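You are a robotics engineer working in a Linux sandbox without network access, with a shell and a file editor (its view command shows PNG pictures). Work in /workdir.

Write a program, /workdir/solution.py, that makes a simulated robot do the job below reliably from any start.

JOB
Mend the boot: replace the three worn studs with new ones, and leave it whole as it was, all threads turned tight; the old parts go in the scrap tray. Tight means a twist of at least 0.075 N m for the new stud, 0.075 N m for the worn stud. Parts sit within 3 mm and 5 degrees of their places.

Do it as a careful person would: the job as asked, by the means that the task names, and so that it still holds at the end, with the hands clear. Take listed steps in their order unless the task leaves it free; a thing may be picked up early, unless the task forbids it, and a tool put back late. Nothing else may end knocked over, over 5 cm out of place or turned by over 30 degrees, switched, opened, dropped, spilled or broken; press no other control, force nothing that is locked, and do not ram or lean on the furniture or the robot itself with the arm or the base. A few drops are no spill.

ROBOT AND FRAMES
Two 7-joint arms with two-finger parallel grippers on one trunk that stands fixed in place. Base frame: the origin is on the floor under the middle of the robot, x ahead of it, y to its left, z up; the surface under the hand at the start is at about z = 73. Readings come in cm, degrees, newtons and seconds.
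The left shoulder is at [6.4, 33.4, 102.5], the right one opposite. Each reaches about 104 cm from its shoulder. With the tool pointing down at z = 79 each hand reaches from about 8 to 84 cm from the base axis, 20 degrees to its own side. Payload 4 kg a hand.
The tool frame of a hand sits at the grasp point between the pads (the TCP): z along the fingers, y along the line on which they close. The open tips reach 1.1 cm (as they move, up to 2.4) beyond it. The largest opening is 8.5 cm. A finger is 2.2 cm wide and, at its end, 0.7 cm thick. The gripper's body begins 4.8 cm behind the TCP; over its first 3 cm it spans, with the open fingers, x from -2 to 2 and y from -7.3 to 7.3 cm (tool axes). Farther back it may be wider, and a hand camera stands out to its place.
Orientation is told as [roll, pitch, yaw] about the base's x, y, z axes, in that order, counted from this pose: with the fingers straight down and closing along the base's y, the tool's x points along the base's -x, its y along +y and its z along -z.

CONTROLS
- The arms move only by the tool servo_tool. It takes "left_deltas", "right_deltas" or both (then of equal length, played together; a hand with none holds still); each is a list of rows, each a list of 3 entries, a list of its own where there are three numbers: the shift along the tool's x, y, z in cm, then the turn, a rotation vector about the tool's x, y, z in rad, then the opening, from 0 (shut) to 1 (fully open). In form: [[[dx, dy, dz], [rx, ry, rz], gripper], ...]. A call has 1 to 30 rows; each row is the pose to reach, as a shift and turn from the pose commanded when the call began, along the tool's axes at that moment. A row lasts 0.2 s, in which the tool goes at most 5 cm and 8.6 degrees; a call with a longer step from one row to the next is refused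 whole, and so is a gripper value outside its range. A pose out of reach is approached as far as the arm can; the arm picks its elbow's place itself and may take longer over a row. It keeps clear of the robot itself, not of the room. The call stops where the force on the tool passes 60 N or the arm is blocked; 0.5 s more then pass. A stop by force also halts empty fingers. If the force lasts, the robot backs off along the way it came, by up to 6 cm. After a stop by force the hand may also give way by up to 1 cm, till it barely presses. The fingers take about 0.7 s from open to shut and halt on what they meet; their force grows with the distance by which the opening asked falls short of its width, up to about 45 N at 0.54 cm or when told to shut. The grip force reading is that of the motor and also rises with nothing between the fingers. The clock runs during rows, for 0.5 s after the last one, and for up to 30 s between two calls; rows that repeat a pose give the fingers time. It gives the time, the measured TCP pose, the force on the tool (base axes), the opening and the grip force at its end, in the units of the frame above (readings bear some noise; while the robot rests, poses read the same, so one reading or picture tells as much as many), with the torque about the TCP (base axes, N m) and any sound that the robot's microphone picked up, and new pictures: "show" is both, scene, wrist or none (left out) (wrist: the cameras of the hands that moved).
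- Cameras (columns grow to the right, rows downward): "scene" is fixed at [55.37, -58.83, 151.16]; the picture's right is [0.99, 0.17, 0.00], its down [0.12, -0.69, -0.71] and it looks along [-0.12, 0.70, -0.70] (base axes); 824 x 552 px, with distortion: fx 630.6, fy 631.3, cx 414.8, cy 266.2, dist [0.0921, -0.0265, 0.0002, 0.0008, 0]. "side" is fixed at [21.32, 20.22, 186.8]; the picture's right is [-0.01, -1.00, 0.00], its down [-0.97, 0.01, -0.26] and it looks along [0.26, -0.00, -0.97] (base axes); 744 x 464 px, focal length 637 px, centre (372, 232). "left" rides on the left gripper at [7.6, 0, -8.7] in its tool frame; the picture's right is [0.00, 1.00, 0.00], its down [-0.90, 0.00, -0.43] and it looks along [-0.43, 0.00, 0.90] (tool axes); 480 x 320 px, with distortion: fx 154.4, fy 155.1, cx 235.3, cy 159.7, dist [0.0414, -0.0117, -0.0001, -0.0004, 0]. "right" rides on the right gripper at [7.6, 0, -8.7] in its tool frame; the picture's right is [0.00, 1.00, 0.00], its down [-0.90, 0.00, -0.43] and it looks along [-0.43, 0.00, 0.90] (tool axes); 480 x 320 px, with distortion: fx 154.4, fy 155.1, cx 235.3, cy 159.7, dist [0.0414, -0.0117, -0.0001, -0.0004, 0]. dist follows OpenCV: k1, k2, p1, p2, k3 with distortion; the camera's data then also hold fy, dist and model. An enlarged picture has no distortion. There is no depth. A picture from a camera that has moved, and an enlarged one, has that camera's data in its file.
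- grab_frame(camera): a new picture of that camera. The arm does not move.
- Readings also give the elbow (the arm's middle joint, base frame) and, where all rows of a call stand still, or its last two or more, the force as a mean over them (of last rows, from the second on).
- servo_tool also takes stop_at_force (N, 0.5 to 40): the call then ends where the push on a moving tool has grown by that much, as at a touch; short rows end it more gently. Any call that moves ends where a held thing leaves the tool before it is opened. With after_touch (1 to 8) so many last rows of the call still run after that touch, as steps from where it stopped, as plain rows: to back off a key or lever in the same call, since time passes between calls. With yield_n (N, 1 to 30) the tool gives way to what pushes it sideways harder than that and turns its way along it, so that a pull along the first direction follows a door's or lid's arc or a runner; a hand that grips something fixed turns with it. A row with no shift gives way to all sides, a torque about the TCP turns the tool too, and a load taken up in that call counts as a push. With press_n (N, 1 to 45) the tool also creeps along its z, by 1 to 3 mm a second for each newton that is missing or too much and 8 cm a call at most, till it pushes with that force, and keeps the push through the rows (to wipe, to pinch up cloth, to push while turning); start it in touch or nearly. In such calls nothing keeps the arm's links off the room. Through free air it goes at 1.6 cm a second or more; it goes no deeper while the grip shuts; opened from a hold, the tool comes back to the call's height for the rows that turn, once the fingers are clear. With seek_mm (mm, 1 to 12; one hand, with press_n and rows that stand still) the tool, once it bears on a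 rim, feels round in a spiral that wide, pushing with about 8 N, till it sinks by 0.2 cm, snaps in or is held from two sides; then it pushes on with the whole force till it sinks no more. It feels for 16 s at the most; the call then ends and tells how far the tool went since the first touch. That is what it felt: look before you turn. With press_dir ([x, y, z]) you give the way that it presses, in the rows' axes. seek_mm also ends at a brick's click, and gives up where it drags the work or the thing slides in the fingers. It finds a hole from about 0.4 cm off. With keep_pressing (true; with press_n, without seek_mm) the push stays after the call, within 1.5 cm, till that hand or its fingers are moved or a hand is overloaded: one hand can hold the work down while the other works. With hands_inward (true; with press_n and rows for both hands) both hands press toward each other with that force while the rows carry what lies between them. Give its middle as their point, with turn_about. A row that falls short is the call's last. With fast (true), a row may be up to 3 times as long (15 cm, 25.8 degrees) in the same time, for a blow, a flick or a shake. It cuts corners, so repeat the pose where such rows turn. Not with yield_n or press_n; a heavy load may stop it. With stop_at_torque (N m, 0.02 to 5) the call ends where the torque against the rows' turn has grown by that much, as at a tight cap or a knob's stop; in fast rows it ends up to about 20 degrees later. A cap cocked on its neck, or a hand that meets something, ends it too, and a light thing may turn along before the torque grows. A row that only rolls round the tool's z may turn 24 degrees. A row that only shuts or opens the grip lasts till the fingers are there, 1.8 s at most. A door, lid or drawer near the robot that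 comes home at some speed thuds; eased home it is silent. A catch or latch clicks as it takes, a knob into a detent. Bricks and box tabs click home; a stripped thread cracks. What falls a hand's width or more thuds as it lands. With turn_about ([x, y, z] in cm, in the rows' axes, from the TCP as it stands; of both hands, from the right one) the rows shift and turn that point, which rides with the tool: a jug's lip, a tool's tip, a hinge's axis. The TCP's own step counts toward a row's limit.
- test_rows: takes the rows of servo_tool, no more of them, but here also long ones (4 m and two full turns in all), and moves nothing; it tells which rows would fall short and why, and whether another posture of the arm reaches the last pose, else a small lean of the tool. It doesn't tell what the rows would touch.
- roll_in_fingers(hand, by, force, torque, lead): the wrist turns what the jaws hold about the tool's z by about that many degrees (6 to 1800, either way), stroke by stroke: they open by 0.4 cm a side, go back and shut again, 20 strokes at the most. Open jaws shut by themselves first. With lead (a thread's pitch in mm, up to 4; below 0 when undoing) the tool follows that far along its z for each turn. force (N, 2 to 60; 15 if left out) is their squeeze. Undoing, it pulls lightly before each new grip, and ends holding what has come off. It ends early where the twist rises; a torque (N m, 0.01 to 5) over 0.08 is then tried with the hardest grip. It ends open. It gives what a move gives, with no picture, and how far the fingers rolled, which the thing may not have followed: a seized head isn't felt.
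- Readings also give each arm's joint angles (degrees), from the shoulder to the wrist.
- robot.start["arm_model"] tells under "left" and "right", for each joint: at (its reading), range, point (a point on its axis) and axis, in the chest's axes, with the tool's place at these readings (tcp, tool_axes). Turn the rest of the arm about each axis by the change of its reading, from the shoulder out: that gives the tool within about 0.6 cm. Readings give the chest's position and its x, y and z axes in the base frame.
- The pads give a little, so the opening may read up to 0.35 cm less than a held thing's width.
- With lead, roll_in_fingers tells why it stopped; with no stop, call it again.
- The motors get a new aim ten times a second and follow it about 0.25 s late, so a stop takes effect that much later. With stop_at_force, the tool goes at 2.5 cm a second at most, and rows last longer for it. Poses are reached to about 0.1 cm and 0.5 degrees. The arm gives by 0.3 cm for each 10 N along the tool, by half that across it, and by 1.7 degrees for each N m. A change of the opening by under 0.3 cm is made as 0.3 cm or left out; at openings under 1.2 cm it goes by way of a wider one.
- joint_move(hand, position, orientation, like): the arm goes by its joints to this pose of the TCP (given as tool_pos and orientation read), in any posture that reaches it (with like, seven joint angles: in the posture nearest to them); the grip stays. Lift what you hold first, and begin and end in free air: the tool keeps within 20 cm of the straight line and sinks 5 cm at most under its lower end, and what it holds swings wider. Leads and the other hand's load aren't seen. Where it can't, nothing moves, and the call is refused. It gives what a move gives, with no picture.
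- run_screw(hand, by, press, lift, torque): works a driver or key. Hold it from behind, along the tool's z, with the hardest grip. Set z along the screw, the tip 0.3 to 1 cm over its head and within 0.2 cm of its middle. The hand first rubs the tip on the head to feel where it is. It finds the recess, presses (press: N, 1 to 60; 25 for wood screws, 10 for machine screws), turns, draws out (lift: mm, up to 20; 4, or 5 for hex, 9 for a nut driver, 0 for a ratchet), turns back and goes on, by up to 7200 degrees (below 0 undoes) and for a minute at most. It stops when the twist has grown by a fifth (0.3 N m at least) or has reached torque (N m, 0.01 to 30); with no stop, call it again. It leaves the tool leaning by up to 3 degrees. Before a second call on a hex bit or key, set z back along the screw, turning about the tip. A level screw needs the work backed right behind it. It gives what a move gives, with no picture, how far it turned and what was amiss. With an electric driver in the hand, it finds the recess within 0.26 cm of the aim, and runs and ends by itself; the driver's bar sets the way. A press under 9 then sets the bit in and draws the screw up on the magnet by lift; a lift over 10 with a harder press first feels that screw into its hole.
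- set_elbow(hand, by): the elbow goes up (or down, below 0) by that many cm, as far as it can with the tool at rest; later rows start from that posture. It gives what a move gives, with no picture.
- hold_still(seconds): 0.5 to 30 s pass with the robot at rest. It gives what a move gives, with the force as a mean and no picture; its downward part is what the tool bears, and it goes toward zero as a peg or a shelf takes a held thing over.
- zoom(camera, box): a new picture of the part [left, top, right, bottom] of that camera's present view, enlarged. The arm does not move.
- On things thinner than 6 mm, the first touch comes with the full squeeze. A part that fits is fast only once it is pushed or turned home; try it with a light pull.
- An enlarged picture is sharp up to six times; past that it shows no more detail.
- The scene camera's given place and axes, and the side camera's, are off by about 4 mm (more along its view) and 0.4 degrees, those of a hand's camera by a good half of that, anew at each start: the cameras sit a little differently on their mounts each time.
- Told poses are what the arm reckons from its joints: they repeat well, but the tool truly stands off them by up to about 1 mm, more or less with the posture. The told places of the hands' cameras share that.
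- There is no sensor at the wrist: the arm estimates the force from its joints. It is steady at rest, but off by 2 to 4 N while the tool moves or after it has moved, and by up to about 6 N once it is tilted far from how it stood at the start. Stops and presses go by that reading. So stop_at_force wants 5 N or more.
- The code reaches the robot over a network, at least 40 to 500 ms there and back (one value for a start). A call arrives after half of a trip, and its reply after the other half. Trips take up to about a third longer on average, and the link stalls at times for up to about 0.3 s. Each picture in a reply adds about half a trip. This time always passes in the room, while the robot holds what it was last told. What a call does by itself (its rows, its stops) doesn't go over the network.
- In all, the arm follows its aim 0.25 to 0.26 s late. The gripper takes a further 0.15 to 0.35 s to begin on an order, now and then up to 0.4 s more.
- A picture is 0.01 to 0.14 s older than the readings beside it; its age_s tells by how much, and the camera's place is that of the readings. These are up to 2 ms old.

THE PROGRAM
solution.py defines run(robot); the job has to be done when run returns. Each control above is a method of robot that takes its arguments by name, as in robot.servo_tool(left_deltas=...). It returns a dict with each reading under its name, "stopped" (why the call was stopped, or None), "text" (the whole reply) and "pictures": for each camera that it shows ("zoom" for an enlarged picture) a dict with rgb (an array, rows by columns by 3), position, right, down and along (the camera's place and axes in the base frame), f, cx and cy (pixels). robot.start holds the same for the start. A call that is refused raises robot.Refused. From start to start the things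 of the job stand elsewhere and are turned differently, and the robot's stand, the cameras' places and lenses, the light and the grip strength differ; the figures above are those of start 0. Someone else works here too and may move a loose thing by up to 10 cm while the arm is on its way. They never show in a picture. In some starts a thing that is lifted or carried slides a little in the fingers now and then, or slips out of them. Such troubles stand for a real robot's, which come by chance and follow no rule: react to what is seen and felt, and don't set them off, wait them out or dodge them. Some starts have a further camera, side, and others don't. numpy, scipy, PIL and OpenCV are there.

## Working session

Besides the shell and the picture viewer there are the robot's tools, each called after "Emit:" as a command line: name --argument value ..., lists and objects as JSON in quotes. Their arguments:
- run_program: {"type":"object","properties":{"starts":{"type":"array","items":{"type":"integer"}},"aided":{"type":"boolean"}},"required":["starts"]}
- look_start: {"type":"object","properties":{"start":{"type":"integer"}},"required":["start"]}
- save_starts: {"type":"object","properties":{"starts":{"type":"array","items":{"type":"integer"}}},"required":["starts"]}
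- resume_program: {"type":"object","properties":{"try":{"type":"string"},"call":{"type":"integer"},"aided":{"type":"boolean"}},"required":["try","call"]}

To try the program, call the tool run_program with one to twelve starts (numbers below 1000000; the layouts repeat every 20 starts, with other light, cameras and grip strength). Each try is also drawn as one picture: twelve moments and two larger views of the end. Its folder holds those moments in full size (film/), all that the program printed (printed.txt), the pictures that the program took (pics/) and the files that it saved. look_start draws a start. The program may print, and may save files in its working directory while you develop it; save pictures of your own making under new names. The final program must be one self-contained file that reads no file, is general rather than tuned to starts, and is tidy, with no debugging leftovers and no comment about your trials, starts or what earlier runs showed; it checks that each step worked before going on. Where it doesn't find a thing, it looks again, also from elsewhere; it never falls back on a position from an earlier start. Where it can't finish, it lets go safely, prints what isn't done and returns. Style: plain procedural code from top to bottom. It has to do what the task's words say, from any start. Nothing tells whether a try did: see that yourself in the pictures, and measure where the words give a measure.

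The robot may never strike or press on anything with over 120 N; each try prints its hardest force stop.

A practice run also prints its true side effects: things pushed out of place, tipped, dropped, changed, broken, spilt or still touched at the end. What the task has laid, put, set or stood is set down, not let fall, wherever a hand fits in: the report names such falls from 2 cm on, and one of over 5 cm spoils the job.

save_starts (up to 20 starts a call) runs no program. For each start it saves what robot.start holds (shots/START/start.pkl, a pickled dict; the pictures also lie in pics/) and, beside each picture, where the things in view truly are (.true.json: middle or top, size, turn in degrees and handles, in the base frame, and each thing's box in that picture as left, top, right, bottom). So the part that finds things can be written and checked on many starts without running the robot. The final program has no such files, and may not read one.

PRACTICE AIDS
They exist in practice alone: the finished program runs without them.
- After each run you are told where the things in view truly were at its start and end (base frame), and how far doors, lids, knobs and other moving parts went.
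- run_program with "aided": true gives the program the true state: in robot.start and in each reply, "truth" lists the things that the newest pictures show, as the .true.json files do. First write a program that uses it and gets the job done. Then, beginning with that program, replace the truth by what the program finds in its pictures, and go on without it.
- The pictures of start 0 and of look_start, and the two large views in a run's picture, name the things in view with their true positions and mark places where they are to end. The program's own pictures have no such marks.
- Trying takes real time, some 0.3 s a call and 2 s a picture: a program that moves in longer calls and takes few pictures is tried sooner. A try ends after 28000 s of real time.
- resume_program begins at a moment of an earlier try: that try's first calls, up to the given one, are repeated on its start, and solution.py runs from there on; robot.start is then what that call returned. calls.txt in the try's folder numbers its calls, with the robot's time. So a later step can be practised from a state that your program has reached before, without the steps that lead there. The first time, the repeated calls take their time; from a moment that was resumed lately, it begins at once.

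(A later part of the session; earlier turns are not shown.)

```bash
cd /workdir; cat dev/arm.py; cat dev/dbg.py; cat dev/build.sh
```

```text
# ---------------------------------------------------------------- arms

def reading(hand, name):
    return state['reply'][hand + '_' + name]


def position(hand):
    return np.array(reading(hand, 'tool_pos'), float)


def tool_axes(orientation):
    return Rotation.from_euler('xyz', orientation, degrees=True).as_matrix() @ np.diag([-1.0, 1.0, -1.0])


def wrap(angle, period=360):
    return (angle + period / 2) % period - period / 2


def bearing(way):
    return np.degrees(np.arctan2(way[1], way[0]))


def apart(a, b):
    return np.hypot(a[0] - b[0], a[1] - b[1])


def at_height(place, height):
    return np.array([place[0], place[1], height], float)


def roll(hand):
    """How far the last joint stands from the middle of its range, about the tool's z."""
    arm = state['arms'][hand]
    return reading(hand, 'joint angles')[6] * np.sign(np.dot(arm['axis'][6], arm['tool_axes'][2]))


def reach_left(hand, target):
    """How much reach is to spare with the tool pointing down at `target`, and how much room to the other arm."""
    arm = state['arms'][hand]
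    base, shoulder, elbow, wrist = (np.array(arm['point'][joint]) for joint in (0, 1, 3, 5))
    length = np.linalg.norm(elbow - shoulder) + np.linalg.norm(wrist - elbow)
    shoulder = state['reply']['chest position'] + at_height(base, shoulder[2])
    stretch = np.linalg.norm(target + np.linalg.norm(arm['tcp'] - wrist) * UP - shoulder)
    return min(length - stretch, 24 + SIDE[hand] * target[1])


def holding(hand):
    return state['gap', hand] < HEX_WIDTH and reading(hand, 'finger_gap') > 0.4


def play(robot, hand, rows, **limits):
    """Run rows of (shift, turn, gap between the fingers); tells whether the call was stopped."""
    state['gap', hand] = rows[-1][2]
    rows = [[[float(v) for v in shift], [float(v) for v in turn], gap / FULL_GAP] for shift, turn, gap in rows]
    state['reply'] = robot.servo_tool(**{hand + '_deltas': rows}, **limits)
    brief(hand, limits)  #DEV
    return bool(state['reply']['stopped'])


def set_gap(robot, hand, gap):
    play(robot, hand, [(STILL, STILL, gap)])


def travel(robot, hand, target, gap=None, step=4.0, **limits):
    """Go straight to `target` and stand upright; tells whether something stopped the hand."""
    orientation = reading(hand, 'orientation')
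    axes = tool_axes(orientation)
    shift = axes.T @ (target - position(hand))
    turn = Rotation.from_matrix(axes.T @ tool_axes([0, 0, orientation[2]])).as_rotvec()
    count = int(np.clip(np.ceil(max(np.linalg.norm(shift) / step, np.linalg.norm(turn) / 0.12)), 1, 29))
    gap = state['gap', hand] if gap is None else gap
    parts = np.minimum(np.arange(1, count + 2) / count, 1)
    return play(robot, hand, [(shift * part, turn * part, gap) for part in parts], **limits)


def centre_on(robot, hand, place):
    for _ in range(3):
        if apart(position(hand), place) < 0.045:
            return
        travel(robot, hand, at_height(place, position(hand)[2]))


def feel_down(robot, hand, place, lowest):
    """Sink slowly until the hand touches; gives the height of the touch, or None."""
    touched = travel(robot, hand, at_height(place, lowest), step=0.2, stop_at_force=5)
    return position(hand)[2] if touched else None


def turning_rows(degrees, advance, gap):
    count = max(1, int(np.ceil(abs(degrees) / 23.5)))
    parts = np.minimum(np.arange(1, count + 2) / count, 1)
    return [((0, 0, advance * part), (0, 0, np.radians(degrees) * part), gap) for part in parts]


def spin(robot, hand, degrees):
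    if abs(degrees) > 1:
        play(robot, hand, turning_rows(degrees, 0, state['gap', hand]))


def face(robot, hand, yaw, period=360, near=0):
    """Spin to this yaw, or to that one of its repeats which leaves the last joint nearest to `near`."""
    spin(robot, hand, near - roll(hand) + wrap(reading(hand, 'orientation')[2] - yaw + roll(hand) - near, period))


def rise(robot, hand):
    if position(hand)[2] < CRUISE - 0.5:
        travel(robot, hand, at_height(position(hand), CRUISE))


def cross_to(robot, hand, target):
    """Go to `target` above everything on the board."""
    rise(robot, hand)
    if apart(position(hand), target) > 8 and abs(roll(hand)) > 100:
        spin(robot, hand, np.sign(roll(hand)) * 90 - roll(hand))
    if travel(robot, hand, at_height(target, max(target[2], CRUISE))) or apart(position(hand), target) > 1.5:
        raise Setback('the %s hand did not get where it was sent' % hand)


def park(robot, hand):
    cross_to(robot, hand, np.array([30, 39 * SIDE[hand], TABLE + 35]))
    state['out'].discard(hand)


def fly(robot, hand, target):
    for other in state['out'] - {hand}:
        park(robot, other)
    state['out'].add(hand)
    cross_to(robot, hand, target)


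# ---------------------------------------------------------------- looking

def enlarge(robot, hand, place, width):
    """An enlarged picture from the hand's camera, `width` of its pixels wide, about `place`."""
    axes, camera = tool_axes(reading(hand, 'orientation')), dict(state['camera', hand])
    camera.update({name: axes @ camera[name] for name in ('position', 'right', 'down', 'along')})
    camera['position'] += position(hand)
    whole = np.array(camera['rgb'].shape[1::-1])
    size = np.round(whole * min(1, width / whole[0]))
    corner = np.clip(np.round(project(camera, place) - size / 2), 0, whole - size)
    return robot.zoom(camera=hand, box=[int(v) for v in (*corner, *(corner + size))])['pictures']['zoom']


def look_down(robot, place, height, width):
    """A picture from as nearly straight above `place` as a hand gets; a hand with a stud keeps the work."""
    target = at_height(place, height) - [state['camera', 'left']['position'][0], 0, 0]
    hand = max(SIDE, key=lambda h: reach_left(h, target) + 100 * holding(h) + 22 * (state['out'] == {h})
               * (reach_left(h, target) > 0))
    while reach_left(hand, target) < 2:
        target += 0.03 * (np.array([25, 25 * SIDE[hand], height]) - target)
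    fly(robot, hand, target)
    face(robot, hand, 180)
    return enlarge(robot, hand, place, width)


def survey(robot):
    """Find the board, the boot and the tray."""
    start = state.get('boot', np.array([52.0, 5.0, SOLE]))
    for shift in ([0, 0], [0, 15], [0, -20], [-10, 0], [0, 30], [8, 0]):
        place = at_height(start[:2] + shift, BOARD)
        layout = read_layout(look_down(robot, place, TABLE + 39, np.inf))
        if 'boot' in layout and apart(layout['boot'], place) > 5:
            layout = read_layout(look_down(robot, layout['boot'], TABLE + 39, np.inf))
        log('layout', {k: v.round(1).tolist() for k, v in layout.items() if k != 'board'})  #DEV
        if len(layout) == 3:
            state.update(layout)
            return
    raise Setback('the board with the boot and the tray is not to be seen')


def on_board(place, margin=0.0):
    return cv2.pointPolygonTest(state['board'], (float(place[0]), float(place[1])), True) > margin


def find_on_boot(robot, kind, expected):
    """Places of the worn studs or the empty sockets; looks from further places while some are missing."""
    best = []
    for shift in ([0, 0, 0], [0, 6, 0], [0, -6, 0], [-5, 0, 0]):
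        picture = look_down(robot, state['boot'] + shift, TABLE + 26, 300)
        height = SOLE + (0.5 if kind == 'worn' else 0)
        spots = read_spots(picture, kind, height, state['boot'])
        log('spots', kind, [(p[:2].round(1).tolist(), round(float(c), 2)) for p, c in spots[:6]])  #DEV
        places = [at_height(place, SOLE) for place, contrast in spots
                  if contrast > 0.33 and apart(place, state['boot']) < 13]
        best = max(best, places[:max(expected, 1)], key=len)
        if len(best) >= expected:
            break
    return best


def find_spares(robot, expected):
    """Places of the new studs that stand in the rack."""
    middle, size, turn = cv2.minAreaRect(state['board'])
    angle = np.radians(turn + (0 if size[0] > size[1] else 90))
    along = 0.3 * max(size) * np.array([np.cos(angle), np.sin(angle)])
    if apart(middle + along, state['tray']) < apart(middle - along, state['tray']):
        along = -along
    best = []
    for part in (1, 0.7, 1.3, 0, -1):
        place = at_height(middle + part * along, RACK)
        spots = read_spots(look_down(robot, place, TABLE + 26, 260), 'new', RACK + 0.5, place)
        log('spots spare', [(p[:2].round(1).tolist(), round(float(c), 2)) for p, c in spots[:6]])  #DEV
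        places = [at_height(place, RACK) for place, contrast in spots if contrast > 0.22 and on_board(place, 1)]
        best = max(best, places[:expected], key=len)
        if len(best) >= expected:
            break
    return best


def locate(robot, hand, kind, guess):
    """Measure a stud or socket from two opposite sides, so that the camera's own errors cancel.

    Gives its place and the bearing of its flats.
    """
    hover = max(guess[2] + CRUISE - SOLE, RACK + 9)
    fly(robot, hand, at_height(guess, CRUISE))
    if hover < CRUISE - 1:
        face(robot, hand, bearing(state['boot'] - guess))
        travel(robot, hand, at_height(guess, hover))
    for _ in range(2):
        first = enlarge(robot, hand, guess, 80)
        quality, pixel, flats = match(first, kind, guess)
        guess = on_level(first, pixel, guess[2])
        if quality < 0.5:
            log('quality', kind, quality)  #DEV
            raise Setback('no %s where it was seen' % NAME[kind])
        if apart(guess, position(hand)) < 1.0:
            break
        travel(robot, hand, at_height(guess, hover))
    spin(robot, hand, -180 if roll(hand) > 0 else 180)
    second = enlarge(robot, hand, guess, 80)
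    quality_2, pixel_2, flats_2 = match(second, kind, guess)
    place = crossing([first, second], [pixel, pixel_2])
    log('located', kind, place.round(2), round(quality, 2), round(quality_2, 2), flats, flats_2)  #DEV
    if quality_2 < 0.5 or abs(place[2] - guess[2]) > 1.6 or np.linalg.norm(project(second, place) - pixel_2) > 25:
        raise Setback('the two views of a %s disagree' % NAME[kind])
    return place, flats + wrap(flats_2 - flats, 60) / 2




def log(*a):
    open('log.txt', 'a').write(' '.join(str(x) for x in a) + '\n')


def brief(h, tag=''):
    import sys
    f = sys._getframe(1); names = []
    while f and len(names) < 3:
        if f.f_code.co_name not in ('play', 'persist', 'run'): names.append(f.f_code.co_name)
        f = f.f_back
        if f and f.f_code.co_name == 'run': break
    r = state['reply']
    log(' ', r['time_s'], h[0], '<'.join(names[:2]), r[h+'_tool_pos'], r[h+'_orientation'], 'F', r[h+'_force'], 'M', r[h+'_moment'][2], 'gap', r[h+'_finger_gap'], r[h+'_grip_force'], 'roll', roll(h), ('STOP ' + r['stopped'][-0:][:75]) if r['stopped'] else '',
        [l[:150] for l in r['text'].split('\n') if not l.startswith(('left_', 'right_', 'left j', 'right j', 'chest', 'time_s', 'stopped', 'head pan'))] or '')


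def tell(robot, h, tag):
    r = robot.grab_frame(camera=h)
    if 'truth' in r:
        log('TRUTH', tag, [(t['name'][:4], t['centre'], t['yaw'], t['tilt']) for t in r['truth'] if t['name'].endswith('stud') and apart(t['centre'], position(h)) < 3 or t['name'] in ('football boot',)])
#!/bin/bash
cd /workdir
if [ "$1" = dev ]; then cat dev/head.py dev/vis.py dev/arm.py dev/job.py dev/dbg.py $2 > solution.py
else cat dev/head.py dev/vis.py dev/arm.py dev/job.py | grep -v '#DEV' > solution.py; fi
python3 -c "import solution"
```

```bash
cd /workdir; cat dev/job.py
```

```text
# ---------------------------------------------------------------- handling a stud

def take_hold(robot, hand, kind, guess, near_roll=None):
    """Grip a standing stud by its flats, just above the flange; gives its place.

    The last joint ends near `near_roll`; without that, the hand's camera ends on the side away from the boot.
    """
    fly(robot, hand, at_height(guess, CRUISE))
    set_gap(robot, hand, 0)
    place, flats = locate(robot, hand, kind, guess)
    if near_roll is None:
        away = bearing(state['boot'] - place)
        face(robot, hand, away + wrap(flats + 90 - away, 60))
    else:
        face(robot, hand, flats + 90, 60, near_roll)
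    touch = place[2] + TOP[kind] + FINGERTIP
    travel(robot, hand, at_height(place, min(touch + 1.3, position(hand)[2])))
    touch = feel_down(robot, hand, place, touch - 1.3)
    if touch is None:
        raise Setback('the top of the %s was not felt' % NAME[kind])
    place[2] = touch - TOP[kind] - FINGERTIP
    play(robot, hand, [((0, 0, -0.5), STILL, 0), ((0, 0, -0.5), STILL, 0), ((0, 0, -0.5), STILL, CLEAR_GAP)])
    travel(robot, hand, place + GRIP * UP, step=0.4, stop_at_force=8)
    centre_on(robot, hand, place)
    if abs(position(hand)[2] - place[2] - GRIP) > 0.06:
        travel(robot, hand, place + GRIP * UP)
    set_gap(robot, hand, 0)
    tell(robot, hand, 'held')  #DEV
    if not HEX_WIDTH - 0.1 < reading(hand, 'finger_gap') < HEX_WIDTH + 0.2:
        set_gap(robot, hand, CLEAR_GAP)
        raise Setback('the fingers missed the flats of the %s' % NAME[kind])
    return place


def unscrew(robot, hand):
    """Turn the gripped stud out, stroke by stroke under a light pull, until it follows the hand."""
    lead, pull = PITCH * STROKE / 360, 0.3
    for _ in range(12):
        before = position(hand)[2]
        play(robot, hand, [(STILL, STILL, 0)] + turning_rows(-STROKE, -lead - pull, 0))
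        if not holding(hand):
            raise Setback('the fingers slid off the stud')
        if position(hand)[2] > before + lead + pull / 3:
            if not travel(robot, hand, position(hand) + 1.2 * UP, step=0.2, stop_at_force=7):
                tell(robot, hand, 'out')  #DEV
                return
            travel(robot, hand, at_height(position(hand), before + lead + pull))
        ease = ((0, 0, pull), STILL, 0)
        back = [((0, 0, pull), turn, CLEAR_GAP) for _, turn, _ in turning_rows(STROKE, 0, CLEAR_GAP)]
        play(robot, hand, [ease, ease, ((0, 0, pull), STILL, CLEAR_GAP)] + back)
    raise Setback('the stud does not come out')


def start_thread(robot, hand, guess):
    """Set the held stud on a socket and turn it until a pull shows that the thread has caught; then let go."""
    place, _ = locate(robot, hand, 'socket', guess)
    push, pull = 0.25, 0.35
    for attempt in range(4):
        spin(robot, hand, -165 - roll(hand))
        if not holding(hand):
            raise Setback('the stud has slipped out of the fingers')
        seat = place[2] + SHANK + GRIP
        travel(robot, hand, at_height(place, seat + 1.3))
        centre_on(robot, hand, place)
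        tell(robot, hand, 'over socket')  #DEV
        if feel_down(robot, hand, place, seat - 1.3) is None:
            raise Setback('the socket was not felt')
        tell(robot, hand, 'on socket')  #DEV
        if attempt:
            play(robot, hand, [(STILL, STILL, 0)] * 3, press_n=8, seek_mm=4)
        else:
            play(robot, hand, [((0, 0, push), STILL, 0)] * 2)
        play(robot, hand, turning_rows(330, PITCH, 0))
        seated = position(hand)[2]
        play(robot, hand, [((0, 0, -push - pull), STILL, 0)] * 3)
        tell(robot, hand, 'pulled')  #DEV
        if position(hand)[2] < seated + pull / 3:
            play(robot, hand, [((0, 0, pull), STILL, 0)] * 2 + [((0, 0, pull), STILL, CLEAR_GAP)])
            return at_height(position(hand), SOLE + SHANK - 0.1)
        travel(robot, hand, at_height(position(hand), seat + 1.3))
    raise Setback('the thread does not catch')


def screw_home(robot, hand):
    """Run the gripped stud down with a light grip until it resists, then tighten it."""
    light = HEX_WIDTH - 0.2
    for _ in range(12):
        yaw, before = reading(hand, 'orientation')[2], position(hand)
        set_gap(robot, hand, light)
        stopped = play(robot, hand, turning_rows(STROKE, PITCH * STROKE / 360, light), stop_at_torque=0.18)
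        tell(robot, hand, 'stroke')  #DEV
        if stopped:
            state['reply'] = robot.roll_in_fingers(hand=hand, by=60, force=30, torque=0.2, lead=10 * PITCH)
            brief(hand, 'roll')  #DEV
            tell(robot, hand, 'rolled')  #DEV
            if 'twist' in (state['reply']['stopped'] or ''):
                set_gap(robot, hand, CLEAR_GAP)
                return
        turned = (yaw - reading(hand, 'orientation')[2]) % 360
        set_gap(robot, hand, CLEAR_GAP)
        face(robot, hand, reading(hand, 'orientation')[2], 60, -STROKE / 2)
    raise Setback('the stud does not get tight')


def lay_in_tray(robot, hand):
    """Set the held stud down on the clearest part of the tray's floor."""
    fly(robot, hand, at_height(state['tray'], CRUISE))
    face(robot, hand, bearing(state['boot'] - state['tray']))
    cell = 0.1
    picture = enlarge(robot, hand, state['tray'], 200)
    colours, places, in_view = plan_view(picture, TRAY_FLOOR + 1, state['tray'], 15, cell)
    floor = largest_patch(in_view & is_red(colours), 3)
    tray = hull_of(floor)
    log('tray', tray.sum() * cell ** 2, places[tray].mean(0) if tray.any() else None)  #DEV
    if not 100 < tray.sum() * cell ** 2 < 180:
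        raise Setback('the tray is not where it was seen')
    to_wall, to_things = (cell * cv2.distanceTransform(mask.astype(np.uint8), cv2.DIST_L2, 5) for mask in (tray, floor))
    room = np.minimum(to_wall - 1.5, to_things)
    spot = places[np.unravel_index(room.argmax(), room.shape)]
    rest = TRAY_FLOOR + SHANK + GRIP
    travel(robot, hand, at_height(spot, CRUISE))
    travel(robot, hand, at_height(spot, rest + 4))
    if not holding(hand):
        raise Setback('the stud has slipped out of the fingers')
    touch = feel_down(robot, hand, spot, rest - 1)
    if touch is not None and touch > rest + 1.5:
        raise Setback('something is in the way in the tray')
    set_gap(robot, hand, CLEAR_GAP)
    rise(robot, hand)
    tell(robot, hand, 'laid')  #DEV


# ---------------------------------------------------------------- the job

def ease(hand, *places):
    return min(reach_left(hand, at_height(place, CRUISE)) for place in places)


def take_out_worn(robot, remaining):
    worn = find_on_boot(robot, 'worn', remaining)
    if not worn:
        raise Setback('no worn stud is to be seen')
    place = min(worn, key=lambda p: apart(p, state['tray']))
    hand = max(SIDE, key=lambda h: ease(h, place, state['tray']))
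    take_hold(robot, hand, 'worn', place, STROKE / 2)
    unscrew(robot, hand)
    return hand


def plan_fit(sockets, spares):
    """The spare and the (hand, socket) legs for the socket that is hardest to reach.

    Where no hand reaches both the rack and that socket, the stud changes hands in another socket.
    """
    def worth(plan):
        spare, legs = plan
        stops = [spare] + [socket for _, socket in legs]
        return min(ease(hand, stops[i], stops[i + 1]) for i, (hand, _) in enumerate(legs)), ease(legs[0][0], spare)

    direct = [max(((spare, [(hand, socket)]) for spare in spares for hand in SIDE), key=worth) for socket in sockets]
    hardest = min(direct, key=worth)
    if worth(hardest)[0] > 1.5:
        return hardest
    goal = hardest[1][0][1]
    relays = [(spare, [(giver, via), (taker, goal)]) for spare in spares for via in sockets if via is not goal
              for giver, taker in itertools.permutations(SIDE)]
    return max(relays + [hardest], key=worth)


def pick_spare(robot, remaining):
    sockets, spares = find_on_boot(robot, 'socket', remaining), find_spares(robot, remaining)
    if not sockets or not spares:
        raise Setback('no empty socket is to be seen' if spares else 'no spare stud is to be seen')
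    spare, legs = plan_fit(sockets, spares)
    log('plan', spare, legs)  #DEV
    hand = legs[0][0]
    take_hold(robot, hand, 'new', spare)
    if travel(robot, hand, position(hand) + 1.2 * UP, step=0.3, stop_at_force=10) or not holding(hand):
        set_gap(robot, hand, CLEAR_GAP)
        raise Setback('the spare stud did not come out of the rack')
    return legs


def take_over(robot, hand, place):
    take_hold(robot, hand, 'new', place, STROKE / 2)
    unscrew(robot, hand)


def tighten(robot, hand, place):
    take_hold(robot, hand, 'new', place, -STROKE / 2)
    screw_home(robot, hand)


def persist(step, robot, *arguments):
    """Do a step; after a setback look over the board afresh and try again."""
    for tries_left in range(3, -1, -1):
        try:
            return step(robot, *arguments)
        except Setback as setback:
            print('Setback: %s.' % setback)
            log('SETBACK', setback)  #DEV
            if not tries_left:
                raise
        survey(robot)


def run(robot):
    state.update(reply=robot.start, arms=robot.start['arm_model'], out=set(SIDE))
    for hand in SIDE:
        axes, camera = tool_axes(reading(hand, 'orientation')), dict(robot.start['pictures'][hand])
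        camera['position'] = camera['position'] - position(hand)
        camera.update({name: axes.T @ camera[name] for name in ('position', 'right', 'down', 'along')})
        state['camera', hand], state['gap', hand] = camera, FULL_GAP
    try:
        survey(robot)
        for remaining in range(WORN_STUDS, 0, -1):
            hand = persist(take_out_worn, robot, remaining)
            persist(lay_in_tray, robot, hand)
        for remaining in range(WORN_STUDS, 0, -1):
            place = None
            for hand, socket in persist(pick_spare, robot, remaining):
                if place is not None:
                    persist(take_over, robot, hand, place)
                place = persist(start_thread, robot, hand, socket)
            persist(tighten, robot, hand, place)
        print('Done.')
    except Setback as setback:
        print('Not done: %s.' % setback)
    for hand in list(state['out']):
        park(robot, hand)
```

```bash
cd /workdir; for s in 8 26; do echo "== $s"; grep -n "SETBACK" runs/009_start$s/log.txt; cat runs/009_start$s/printed.txt | head -20; done; echo; grep -n -B8 -A3 "SETBACK" runs/009_start8/log.txt | head -40 | cut -c1-330
```

```text
== 8
281:SETBACK the right hand did not get where it was sent
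Setback: the right hand did not get where it was sent.
Not done: the right hand did not get where it was sent.
== 26
53:SETBACK no worn stud where it was seen
62:SETBACK no worn stud where it was seen
71:SETBACK no worn stud where it was seen
80:SETBACK no worn stud where it was seen
Setback: no worn stud where it was seen.
Setback: no worn stud where it was seen.
Setback: no worn stud where it was seen.
Setback: no worn stud where it was seen.
Not done: no worn stud where it was seen.

273-  756.9 r travel<centre_on [60.09, -21.38, 78.45] [-0.2, 0.0, 91.9] F [-0.8, -1.2, 0.6] M 0.24 gap 2.59 0.0 roll 139.3  
274-  758.2 r travel<centre_on [60.17, -21.46, 78.45] [-0.2, 0.0, 91.9] F [-1.6, -0.8, 0.7] M 0.23 gap 2.59 0.1 roll 139.1  
275-  759.9 r set_gap<take_hold [60.16, -21.45, 78.48] [-0.2, 0.0, 91.9] F [-1.5, -0.7, 1.2] M 0.22 gap 1.43 34.0 roll 139.1  
276-TRUTH held [('new ', [60.3, -21.3, 76.5], -86.0, 1), ('foot', [61.8, 3.9, 80.3], -90.0, 0)]
277-  762.6 r travel<pick_spare [60.21, -21.42, 79.67] [0.3, 0.0, 91.9] F [-1.6, 0.8, 0.0] M 0.23 gap 1.43 33.6 roll 138.1  
278-  764.5 r travel<rise [60.18, -21.36, 93.26] [0.0, -0.1, 91.9] F [-2.0, -0.5, 0.0] M -0.01 gap 1.43 33.6 roll 132.1  
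279-  766.3 r spin<cross_to [60.2, -21.4, 93.25] [0.0, 0.1, 134.0] F [-1.1, -1.0, 1.4] M 0.13 gap 1.43 34.1 roll 98.4  
280-  768.2 r travel<cross_to [62.33, -9.21, 93.11] [-0.4, 0.0, 134.0] F [-0.1, 0.8, 0.5] M 0.04 gap 1.43 33.6 roll 101.8  ['right hand out of reach, approached as far as the arm can: row 4 (row 4: joint 1 at its end (1 is at the shoulder); short by 3.1 cm and 0.0 degrees)']
281:SETBACK the right hand did not get where it was sent
282-  769.6 r spin<cross_to [62.34, -9.21, 93.11] [-0.4, 0.0, 145.7] F [-2.3, 0.5, 1.1] M 0.04 gap 1.43 34.0 roll 90.2  
283-  770.7 r travel<cross_to [62.27, -9.11, 93.35] [-0.4, 0.0, 145.7] F [-1.0, 0.3, 1.6] M 0.02 gap 1.43 33.7 roll 90.2  ['right hand out of reach, approached as far as the arm can: row 1 (row 1: joint 1 at its end (1 is at the shoulder); short by 3.2 cm and 0.0 degrees)']
284-  774.2 r travel<cross_to [29.94, -39.07, 107.98] [0.0, 0.1, 145.6] F [-1.8, 0.3, 0.3] M 0.06 gap 1.43 33.8 roll 85.5  
```

```bash
cd /workdir; grep -n -E "^(spots|quality|located|SETBACK|layout|tray|TRUTH)" runs/009_start26/log.txt | cut -c1-260
```

```text
6:layout {'boot': [41.8, -6.5, 84.5], 'tray': [41.1, 20.0, 76.0]}
8:spots worn [([44.4, -8.3], 0.66), ([39.4, -14.7], 0.63), ([39.9, 4.1], 0.63), ([44.4, 6.2], 0.3), ([39.0, 5.9], 0.26), ([29.2, -2.4], 0.14)]
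13:located worn [39.62  4.43 86.74] 0.65 0.64 0 0
20:TRUTH held [('worn', [39.7, 4.5, 86.8], -90.0, 0), ('foot', [41.8, -5.9, 80.3], -90.0, 0)]
35:TRUTH out [('worn', [39.7, 4.5, 88.8], -150.0, 0), ('foot', [41.8, -5.9, 80.3], -90.0, 0)]
39:tray 143.64000000000001 [41.38678787 19.60427149 75.5       ]
45:TRUTH laid [('worn', [41.4, 18.0, 75.3], -89.0, 0), ('foot', [41.8, -5.9, 80.3], -90.0, 0)]
48:spots worn [([44.4, -8.3], 0.66), ([39.4, -14.7], 0.65), ([38.8, 5.9], 0.42), ([39.8, 4.0], 0.35), ([44.4, 6.3], 0.32), ([29.3, -2.7], 0.15)]
52:quality worn 0.4778093695640564
53:SETBACK no worn stud where it was seen
55:layout {'boot': [41.6, -5.9, 84.5], 'tray': [41.1, 20.1, 76.0]}
57:spots worn [([44.4, -8.2], 0.64), ([39.3, -14.6], 0.63), ([39.8, 4.1], 0.35), ([38.7, 6.1], 0.33), ([44.4, 6.7], 0.26), ([29.0, -2.0], 0.17)]
61:quality worn 0.47703152894973755
62:SETBACK no worn stud where it was seen
64:layout {'boot': [41.6, -5.8, 84.5], 'tray': [41.1, 20.1, 76.0]}
66:spots worn [([44.4, -8.1], 0.65), ([39.3, -14.5], 0.64), ([39.8, 4.1], 0.36), ([38.7, 6.1], 0.29), ([44.4, 6.8], 0.28), ([29.2, -5.5], 0.15)]
70:quality worn 0.4641290307044983
71:SETBACK no worn stud where it was seen
73:layout {'boot': [41.6, -5.8, 84.5], 'tray': [41.1, 20.3, 76.0]}
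75:spots worn [([39.4, -14.6], 0.66), ([44.5, -8.2], 0.66), ([38.7, 6.1], 0.35), ([39.9, 4.0], 0.35), ([44.5, 6.8], 0.3), ([28.7, -4.0], 0.14)]
79:quality worn 0.49766629934310913
80:SETBACK no worn stud where it was seen
```

```bash
cd /workdir; sed -n 46,53p runs/009_start26/log.txt | cut -c1-250; ls runs/009_start26/pics | grep png | head -40; cat dev/mont.py
```

```text
  124.1 l travel<cross_to [34.18, -6.54, 99.03] [-0.2, -0.1, -88.6] F [-0.9, 1.1, -0.9] M 0.14 gap 2.58 0.0 roll -98.6  
  126.1 l spin<face [34.27, -6.47, 99.1] [-0.1, -0.3, 179.8] F [0.0, 0.2, 0.5] M -0.08 gap 2.58 0.2 roll -41.6  
spots worn [([44.4, -8.3], 0.66), ([39.4, -14.7], 0.65), ([38.8, 5.9], 0.42), ([39.8, 4.0], 0.35), ([44.4, 6.3], 0.32), ([29.3, -2.7], 0.15)]
  127.9 l travel<cross_to [44.42, -8.21, 93.15] [0.1, 0.2, 180.0] F [0.6, 1.1, -1.0] M 0.03 gap 2.58 0.0 roll -33.8  
  129.3 l set_gap<take_hold [44.39, -8.21, 93.16] [0.1, 0.2, 180.0] F [0.8, 1.0, -1.1] M 0.0 gap 0.0 36.3 roll -33.8  
  130.4 l travel<cross_to [44.39, -8.34, 93.28] [0.1, 0.2, 180.0] F [0.3, 0.3, -1.4] M 0.13 gap 0.0 37.0 roll -33.9  
quality worn 0.4778093695640564
SETBACK no worn stud where it was seen
000_left.png
000_right.png
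000_scene.png
000_side.png
006_zoom.png
008_zoom.png
010_zoom.png
015_zoom.png
018_zoom.png
026_left.png
054_left.png
059_zoom.png
066_left.png
070_zoom.png
074_zoom.png
077_zoom.png
079_zoom.png
083_zoom.png
086_zoom.png
088_zoom.png
092_zoom.png
095_zoom.png
097_zoom.png
101_zoom.png
import sys,cv2,numpy as np,glob
# mont.py out cols scale files...
out,cols,sc=sys.argv[1],int(sys.argv[2]),float(sys.argv[3])
fs=sys.argv[4:]
W,H=int(480*sc),int(320*sc)
ims=[]
for f in fs:
    im=cv2.resize(cv2.imread(f),(W,H),interpolation=cv2.INTER_AREA if sc<1 else cv2.INTER_CUBIC)
    cv2.putText(im,f.split('/')[1][:12]+' '+f.split('/')[-1][:-4] if f.count('/')>1 else f,(3,12),0,0.4,(0,255,255),1)
    ims.append(im)
while len(ims)%cols: ims.append(np.zeros((H,W,3),np.uint8))
cv2.imwrite(out,np.vstack([np.hstack(ims[i:i+cols]) for i in range(0,len(ims),cols)]))
```

```bash
cd /workdir; d=runs/009_start26/pics; python3 dev/mont.py v/m.png 3 1.2 $d/010_zoom.png $d/015_zoom.png $d/018_zoom.png $d/070_zoom.png $d/074_zoom.png $d/101_zoom.png; ls $d | grep png | tail -8
```

```text
079_zoom.png
083_zoom.png
086_zoom.png
088_zoom.png
092_zoom.png
095_zoom.png
097_zoom.png
101_zoom.png
```

View /workdir/v/m.png

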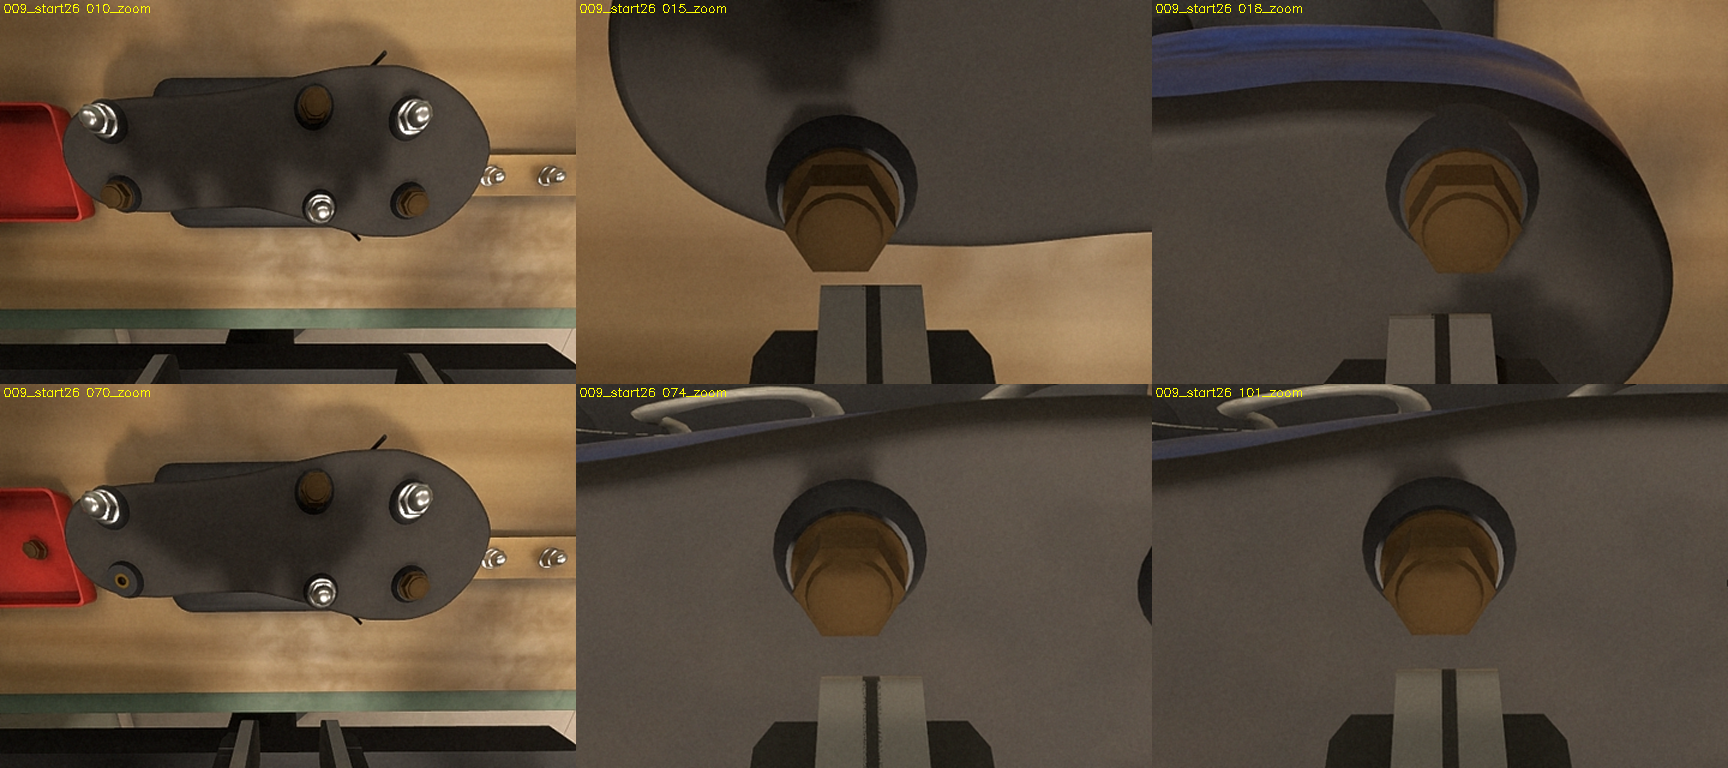

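```bash
cd /workdir; grep -n -E "SETBACK" runs/009_start3/log.txt; n=$(grep -n "TRUTH out" runs/009_start3/log.txt | sed -n 2p | cut -d: -f1); sed -n "$((n-2)),$((n+16))p" runs/009_start3/log.txt | cut -c1-260; grep -n -E "^(located|quality)" runs/009_start{3,8,11}/log.txt | cut -d: -f3-
```

```text
107:SETBACK the stud has slipped out of the fingers
117:SETBACK the stud has slipped out of the fingers
127:SETBACK the stud has slipped out of the fingers
137:SETBACK the stud has slipped out of the fingers
  281.2 l unscrew<take_out_worn [54.54, 2.29, 90.21] [-0.2, -0.2, -89.8] F [-0.4, 0.5, 1.5] M -0.11 gap 1.4 40.8 roll -91.3  
  283.7 l travel<unscrew [54.61, 2.23, 91.4] [-0.1, -0.2, -89.9] F [-0.4, 0.8, 0.3] M -0.2 gap 1.4 40.8 roll -92.0  
TRUTH out [('worn', [54.6, 2.1, 88.6], -150.0, 4), ('foot', [51.8, 4.4, 80.3], -90.0, 0)]
  285.5 l travel<rise [54.57, 2.23, 93.14] [0.0, 0.3, -90.0] F [-0.7, 0.1, 1.3] M -0.13 gap 1.4 41.0 roll -93.1  
  288.2 l travel<cross_to [51.49, 30.47, 93.23] [0.1, 0.1, -89.9] F [0.6, 0.2, 0.5] M -0.1 gap 1.4 41.2 roll -57.3  
  289.4 l spin<face [51.52, 30.46, 93.26] [0.1, 0.1, -88.7] F [0.3, -0.1, 0.2] M -0.1 gap 1.4 40.1 roll -58.5  
tray 144.67000000000002 [51.16515289 30.21715562 75.5       ]
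  291.2 l travel<lay_in_tray [52.1, 32.82, 93.11] [-0.1, -0.2, -88.6] F [0.0, -0.1, -0.4] M -0.21 gap 0.0 32.5 roll -55.9 STOP stopped in row 2 (left hand): the held thing left the tool; the commanded p ['heard: thud']
  292.9 l travel<lay_in_tray [52.11, 32.82, 81.58] [-0.1, 0.0, -88.7] F [0.1, -0.2, 1.8] M -0.06 gap 0.0 32.0 roll -48.0  
SETBACK the stud has slipped out of the fingers
  294.6 l travel<rise [52.14, 32.84, 93.19] [0.0, -0.1, -88.6] F [-1.1, 0.6, -0.2] M -0.11 gap 0.0 32.3 roll -56.0  
  297.5 l travel<cross_to [44.62, 3.89, 111.88] [0.1, 0.2, -88.7] F [-0.5, -0.6, 0.1] M -0.06 gap 0.0 31.8 roll -101.2  
  299.7 l spin<face [44.63, 3.98, 111.99] [-0.2, 0.3, -180.0] F [0.0, 0.5, 1.3] M -0.12 gap 0.0 32.3 roll -36.2  
layout {'boot': [52.1, 4.8, 84.5], 'tray': [51.6, 30.5, 76.0]}
  303.4 l travel<cross_to [51.52, 30.46, 93.09] [0.2, -0.3, 180.0] F [-0.1, -1.2, 0.5] M -0.1 gap 0.0 32.3 roll 0.6  
  305.6 l spin<face [51.61, 30.44, 93.13] [-0.1, 0.0, -88.6] F [0.0, -0.2, 0.5] M -0.1 gap 0.0 32.3 roll -52.8  
tray 146.05000000000004 [51.21622375 30.2195012  75.5       ]
  307.4 l travel<lay_in_tray [52.3, 32.85, 93.13] [-0.3, 0.0, -88.7] F [-0.4, -0.4, 0.1] M -0.16 gap 0.0 32.3 roll -50.5  
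  309.1 l travel<lay_in_tray [52.21, 32.88, 81.56] [0.0, 0.1, -88.8] F [-0.8, 0.1, 1.1] M -0.17 gap 0.0 32.3 roll -42.5  
located worn [49.77 14.66 86.1 ] 0.6 0.64 2 0
located worn [54.53  2.27 85.97] 0.62 0.68 0 0
located worn [59.6  14.32 86.58] 0.76 0.7 0 0
located worn [64.46  1.72 86.63] 0.56 0.69 0 0
located worn [59.07 -4.95 86.65] 0.71 0.65 0 0
located new [ 60.23 -26.9   76.11] 0.73 0.73 2 0
located socket [59.08 -4.82 86.52] 0.72 0.79 0 0
located new [58.99 -4.99 86.97] 0.73 0.74 42 44
located socket [59.68 14.18 86.42] 0.85 0.77 0 0
located new [59.66 14.18 87.  ] 0.78 0.77 50 50
located new [ 60.15 -21.42  76.02] 0.72 0.73 2 2
located worn [59.8  24.39 86.6 ] 0.7 0.75 0 0
located worn [64.7  11.79 86.54] 0.68 0.76 0 0
located worn [59.26  5.2  86.53] 0.74 0.73 0 0
located new [60.37 -6.02 76.04] 0.72 0.7 0 0
located socket [64.73 11.74 86.34] 0.79 0.81 0 0
located new [64.74 11.72 86.88] 0.76 0.71 50 50
located new [ 60.25 -16.89  75.89] 0.73 0.75 2 0
located socket [59.13  5.28 86.3 ] 0.78 0.79 0 0
located new [59.29  5.17 86.86] 0.82 0.66 36 38
located socket [60.   24.3  86.32] 0.83 0.8 0 0
located new [60.02 24.31 86.84] 0.7 0.72 0 0
located new [ 60.26 -11.38  75.91] 0.67 0.74 0 0
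located socket [59.02  5.25 86.24] 0.77 0.79 0 0
located new [59.    5.25 86.79] 0.77 0.78 38 38
```

```bash
cd /workdir; n=$(grep -n "located socket" runs/009_start11/log.txt | tail -1 | cut -d: -f1); sed -n "$n,\$p" runs/009_start11/log.txt | cut -c1-250 | sed 's/, .foot.*//' | grep -v "set_gap<screw_home\|spin<face"
```

```text
located socket [59.02  5.25 86.24] 0.77 0.79 0 0
  999.0 r spin<start_thread [59.13, 5.39, 93.13] [0.1, 0.0, 37.3] F [0.9, 0.5, 0.7] M -0.14 gap 1.4 40.4 roll -160.3  
  1000.3 r travel<start_thread [59.05, 5.16, 90.61] [0.1, 0.0, 37.2] F [0.5, 0.2, 1.0] M -0.08 gap 1.4 39.7 roll -158.3  
  1001.7 r travel<centre_on [59.0, 5.3, 90.58] [0.1, 0.0, 37.2] F [0.7, -0.5, 0.3] M -0.14 gap 1.4 39.8 roll -158.4  
  1003.0 r travel<centre_on [59.06, 5.24, 90.61] [-0.5, 0.0, 37.2] F [0.6, 0.0, 0.4] M -0.18 gap 1.4 39.8 roll -158.3  
TRUTH over socket [('new ', [59.1, 5.2, 88.3], -143.0, 1), ('foot', [61.9, 14.0, 80.3], -91.0, 0)]
  1005.9 r travel<feel_down [59.04, 5.25, 89.76] [-0.1, 0.0, 37.2] F [0.7, 1.0, 3.4] M -0.07 gap 1.4 40.2 roll -157.9 STOP stopped in row 6 (right hand): the force on the tool changed by as much as  
TRUTH on socket [('new ', [59.1, 5.2, 87.5], -143.0, 0), ('foot', [61.9, 14.0, 80.3], -91.0, 0)]
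  1007.8 r start_thread [59.04, 5.25, 89.76] [0.0, 0.0, 37.2] F [0.3, 0.4, 5.8] M -0.07 gap 1.4 39.6 roll -157.9  
  1014.1 r start_thread [59.03, 5.22, 89.66] [0.0, -0.4, 67.0] F [-1.4, -0.1, 5.6] M 0.02 gap 1.4 39.8 roll 128.0  
  1015.7 r start_thread [59.03, 5.22, 89.67] [0.1, -0.3, 67.3] F [0.1, 0.5, -7.2] M 0.0 gap 1.4 39.5 roll 127.8  
TRUTH pulled [('new ', [59.1, 5.2, 87.4], -112.0, 0), ('foot', [61.9, 14.0, 80.3], -91.0, 0)]
  1018.1 r start_thread [59.05, 5.25, 89.75] [-0.4, -0.2, 67.4] F [-1.3, 0.9, 1.4] M -0.03 gap 2.59 0.0 roll 127.9  
  1019.4 r travel<rise [59.1, 5.23, 93.18] [0.3, 0.1, 67.3] F [0.8, 1.4, -0.3] M -0.15 gap 2.59 0.1 roll 130.2  
  1020.7 r travel<cross_to [58.99, 5.33, 93.13] [0.3, 0.1, 67.3] F [1.4, 0.7, -0.2] M -0.02 gap 2.59 0.1 roll 130.2  
  1022.4 r set_gap<take_hold [59.0, 5.33, 93.14] [-0.1, 0.3, 67.3] F [0.6, 0.7, 0.7] M -0.1 gap 0.0 31.4 roll 130.4  
  1023.8 r travel<cross_to [59.07, 5.25, 93.26] [0.1, -0.3, 67.3] F [-0.1, 0.9, -0.5] M -0.06 gap 0.0 31.5 roll 129.8  
  1028.6 r spin<locate [59.05, 5.23, 93.21] [0.2, 0.2, -112.8] F [0.7, 0.3, 2.0] M -0.11 gap 0.0 30.8 roll -15.6  
located new [59.    5.25 86.79] 0.77 0.78 38 38
  1034.3 r travel<take_hold [58.91, 5.3, 92.14] [0.2, -0.2, 8.0] F [0.5, 0.3, 0.4] M 0.03 gap 0.0 31.4 roll -130.8  
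  1037.1 r travel<feel_down [59.0, 5.23, 90.91] [-0.1, 0.3, 8.0] F [-1.0, 1.2, 1.4] M 0.08 gap 0.0 31.5 roll -130.8 STOP stopped in row 9 (right hand): the force on the tool changed by as much as  
  1039.2 r take_hold<tighten [58.99, 5.25, 91.41] [-0.1, 0.2, 8.0] F [-0.4, 1.3, -1.3] M -0.1 gap 2.59 0.0 roll -131.0  
  1041.4 r travel<take_hold [59.0, 5.29, 89.43] [-0.1, 0.2, 8.0] F [0.6, 0.8, 1.2] M 0.0 gap 2.59 0.0 roll -130.1  
  1043.1 r set_gap<take_hold [58.97, 5.25, 89.48] [0.0, 0.0, 8.1] F [0.0, -0.1, 3.8] M -0.11 gap 1.4 40.1 roll -129.9  
TRUTH held [('new ', [59.1, 5.2, 87.4], -112.0, 0), ('foot', [61.9, 14.0, 80.3], -91.0, 0)]
  1051.6 r screw_home<tighten [59.12, 5.25, 89.41] [-0.1, 0.3, 167.0] F [-0.1, 0.6, 2.8] M 0.02 gap 1.44 21.2 roll 40.9 STOP stopped in row 9 (right hand): the torque grew by the amount asked; the com 
TRUTH stroke [('new ', [59.1, 5.2, 87.4], 47.0, 0), ('foot', [61.9, 14.0, 80.3], -91.0, 0)]
  1059.0 r screw_home<tighten [59.14, 5.25, 89.41] [-0.4, 0.3, 107.0] F [0.3, -0.3, 1.0] M -0.16 gap 2.2 0.0 roll 98.8  ['fingers rolled: 60.0', 'strokes: 1']
TRUTH rolled [('new ', [59.1, 5.2, 87.4], -13.0, 0), ('foot', [61.9, 14.0, 80.3], -91.0, 0)]
  1077.0 r screw_home<tighten [59.08, 5.29, 89.36] [-0.3, -0.2, 46.7] F [-1.2, 1.6, 2.3] M -0.06 gap 1.4 19.2 roll 146.3  
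TRUTH stroke [('new ', [59.1, 5.2, 87.3], 47.0, 0), ('foot', [61.9, 14.0, 80.3], -91.0, 0)]
  1094.1 r screw_home<tighten [59.06, 5.27, 89.25] [0.0, -0.4, 47.0] F [-2.1, 2.2, 0.5] M -0.1 gap 1.44 18.8 roll 145.5  
TRUTH stroke [('new ', [59.1, 5.2, 87.2], 107.0, 0), ('foot', [61.9, 14.0, 80.3], -91.0, 0)]
  1108.5 r screw_home<tighten [59.06, 5.25, 89.23] [0.2, 0.1, -103.8] F [-1.0, 0.4, 0.5] M 0.0 gap 1.4 18.7 roll -41.7 STOP stopped in row 5 (right hand): the torque grew by the amount asked; the com 
TRUTH stroke [('new ', [59.1, 5.2, 87.2], 16.0, 0), ('foot', [61.9, 14.0, 80.3], -91.0, 0)]
  1115.9 r screw_home<tighten [59.04, 5.27, 89.22] [0.1, 0.1, -163.9] F [-0.6, -0.5, 0.6] M -0.07 gap 2.2 0.1 roll 16.0  ['fingers rolled: 60.0', 'strokes: 1']
TRUTH rolled [('new ', [59.1, 5.2, 87.2], -44.0, 0), ('foot', [61.9, 14.0, 80.3], -91.0, 0)]
  1131.8 r screw_home<tighten [59.04, 5.23, 89.18] [-0.1, -0.2, 76.2] F [0.8, 1.6, 1.3] M 0.04 gap 1.44 19.7 roll 117.2  
TRUTH stroke [('new ', [59.1, 5.2, 87.1], 17.0, 0), ('foot', [61.9, 14.0, 80.3], -91.0, 0)]
  1147.3 r screw_home<tighten [59.06, 5.29, 89.13] [-0.1, -0.2, 15.9] F [0.6, -0.3, 2.0] M -0.04 gap 1.6 21.5 roll 174.1  
TRUTH stroke [('new ', [59.1, 5.2, 87.1], 174.0, 0), ('foot', [61.9, 14.0, 80.3], -91.0, 0)]
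  1163.8 r screw_home<tighten [59.03, 5.27, 89.06] [0.1, -0.2, 15.9] F [0.7, 0.7, 3.3] M -0.16 gap 1.6 19.1 roll 174.3  
TRUTH stroke [('new ', [59.1, 5.2, 87.1], 174.0, 0), ('foot', [61.9, 14.0, 80.3], -91.0, 0)]
  1179.0 r screw_home<tighten [59.06, 5.27, 89.05] [0.0, -0.3, 16.0] F [-1.2, 0.9, 2.6] M 0.16 gap 1.6 20.0 roll 173.4  
TRUTH stroke [('new ', [59.1, 5.2, 87.1], 174.0, 0), ('foot', [61.9, 14.0, 80.3], -91.0, 0)]
  1190.0 r screw_home<tighten [59.09, 5.21, 89.1] [0.0, 0.0, -67.5] F [-0.3, 1.9, 1.1] M -0.2 gap 1.44 19.4 roll -61.9 STOP stopped in row 2 (right hand): the torque grew by the amount asked; the com 
TRUTH stroke [('new ', [59.1, 5.2, 87.1], 174.0, 0), ('foot', [61.9, 14.0, 80.3], -91.0, 0)]
  1205.6 r screw_home<tighten [59.05, 5.26, 89.1] [-0.2, 0.2, -126.8] F [0.1, 0.4, 1.3] M 0.11 gap 2.2 0.0 roll -11.2  ['fingers rolled: 60.0', 'strokes: 3']
TRUTH rolled [('new ', [59.1, 5.2, 87.1], 174.0, 0), ('foot', [61.9, 14.0, 80.3], -91.0, 0)]
  1213.7 r screw_home<tighten [58.95, 5.29, 89.1] [0.4, -0.3, -8.9] F [-1.1, 2.1, 1.2] M 0.01 gap 1.44 19.4 roll -116.2 STOP stopped in row 1 (right hand): the torque grew by the amount asked; the com 
TRUTH stroke [('new ', [59.1, 5.2, 87.1], 174.0, 0), ('foot', [61.9, 14.0, 80.3], -91.0, 0)]
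  1226.1 r screw_home<tighten [58.92, 5.29, 89.11] [0.4, -0.3, -8.5] F [0.1, 0.9, 1.3] M -0.07 gap 2.2 0.0 roll -116.8 STOP the twist at the wrist rose to the torque asked for ['fingers rolled: 1.0', 'strokes: 2']
TRUTH rolled [('new ', [59.1, 5.2, 87.1], 174.0, 0), ('foot', [61.9, 14.0, 80.3], -91.0, 0)]
  1229.9 r travel<rise [58.91, 5.24, 93.25] [0.0, 0.0, -8.5] F [1.2, 0.8, -0.4] M -0.12 gap 2.59 0.1 roll -119.2  
  1231.6 r spin<cross_to [58.91, 5.25, 93.21] [-0.1, 0.1, -37.9] F [0.5, 0.5, -0.5] M -0.12 gap 2.59 0.0 roll -96.0  
  1235.5 r travel<cross_to [30.04, -39.04, 107.84] [0.3, -0.1, -37.7] F [1.6, 0.7, 0.7] M 0.02 gap 2.59 0.1 roll -162.1  
```

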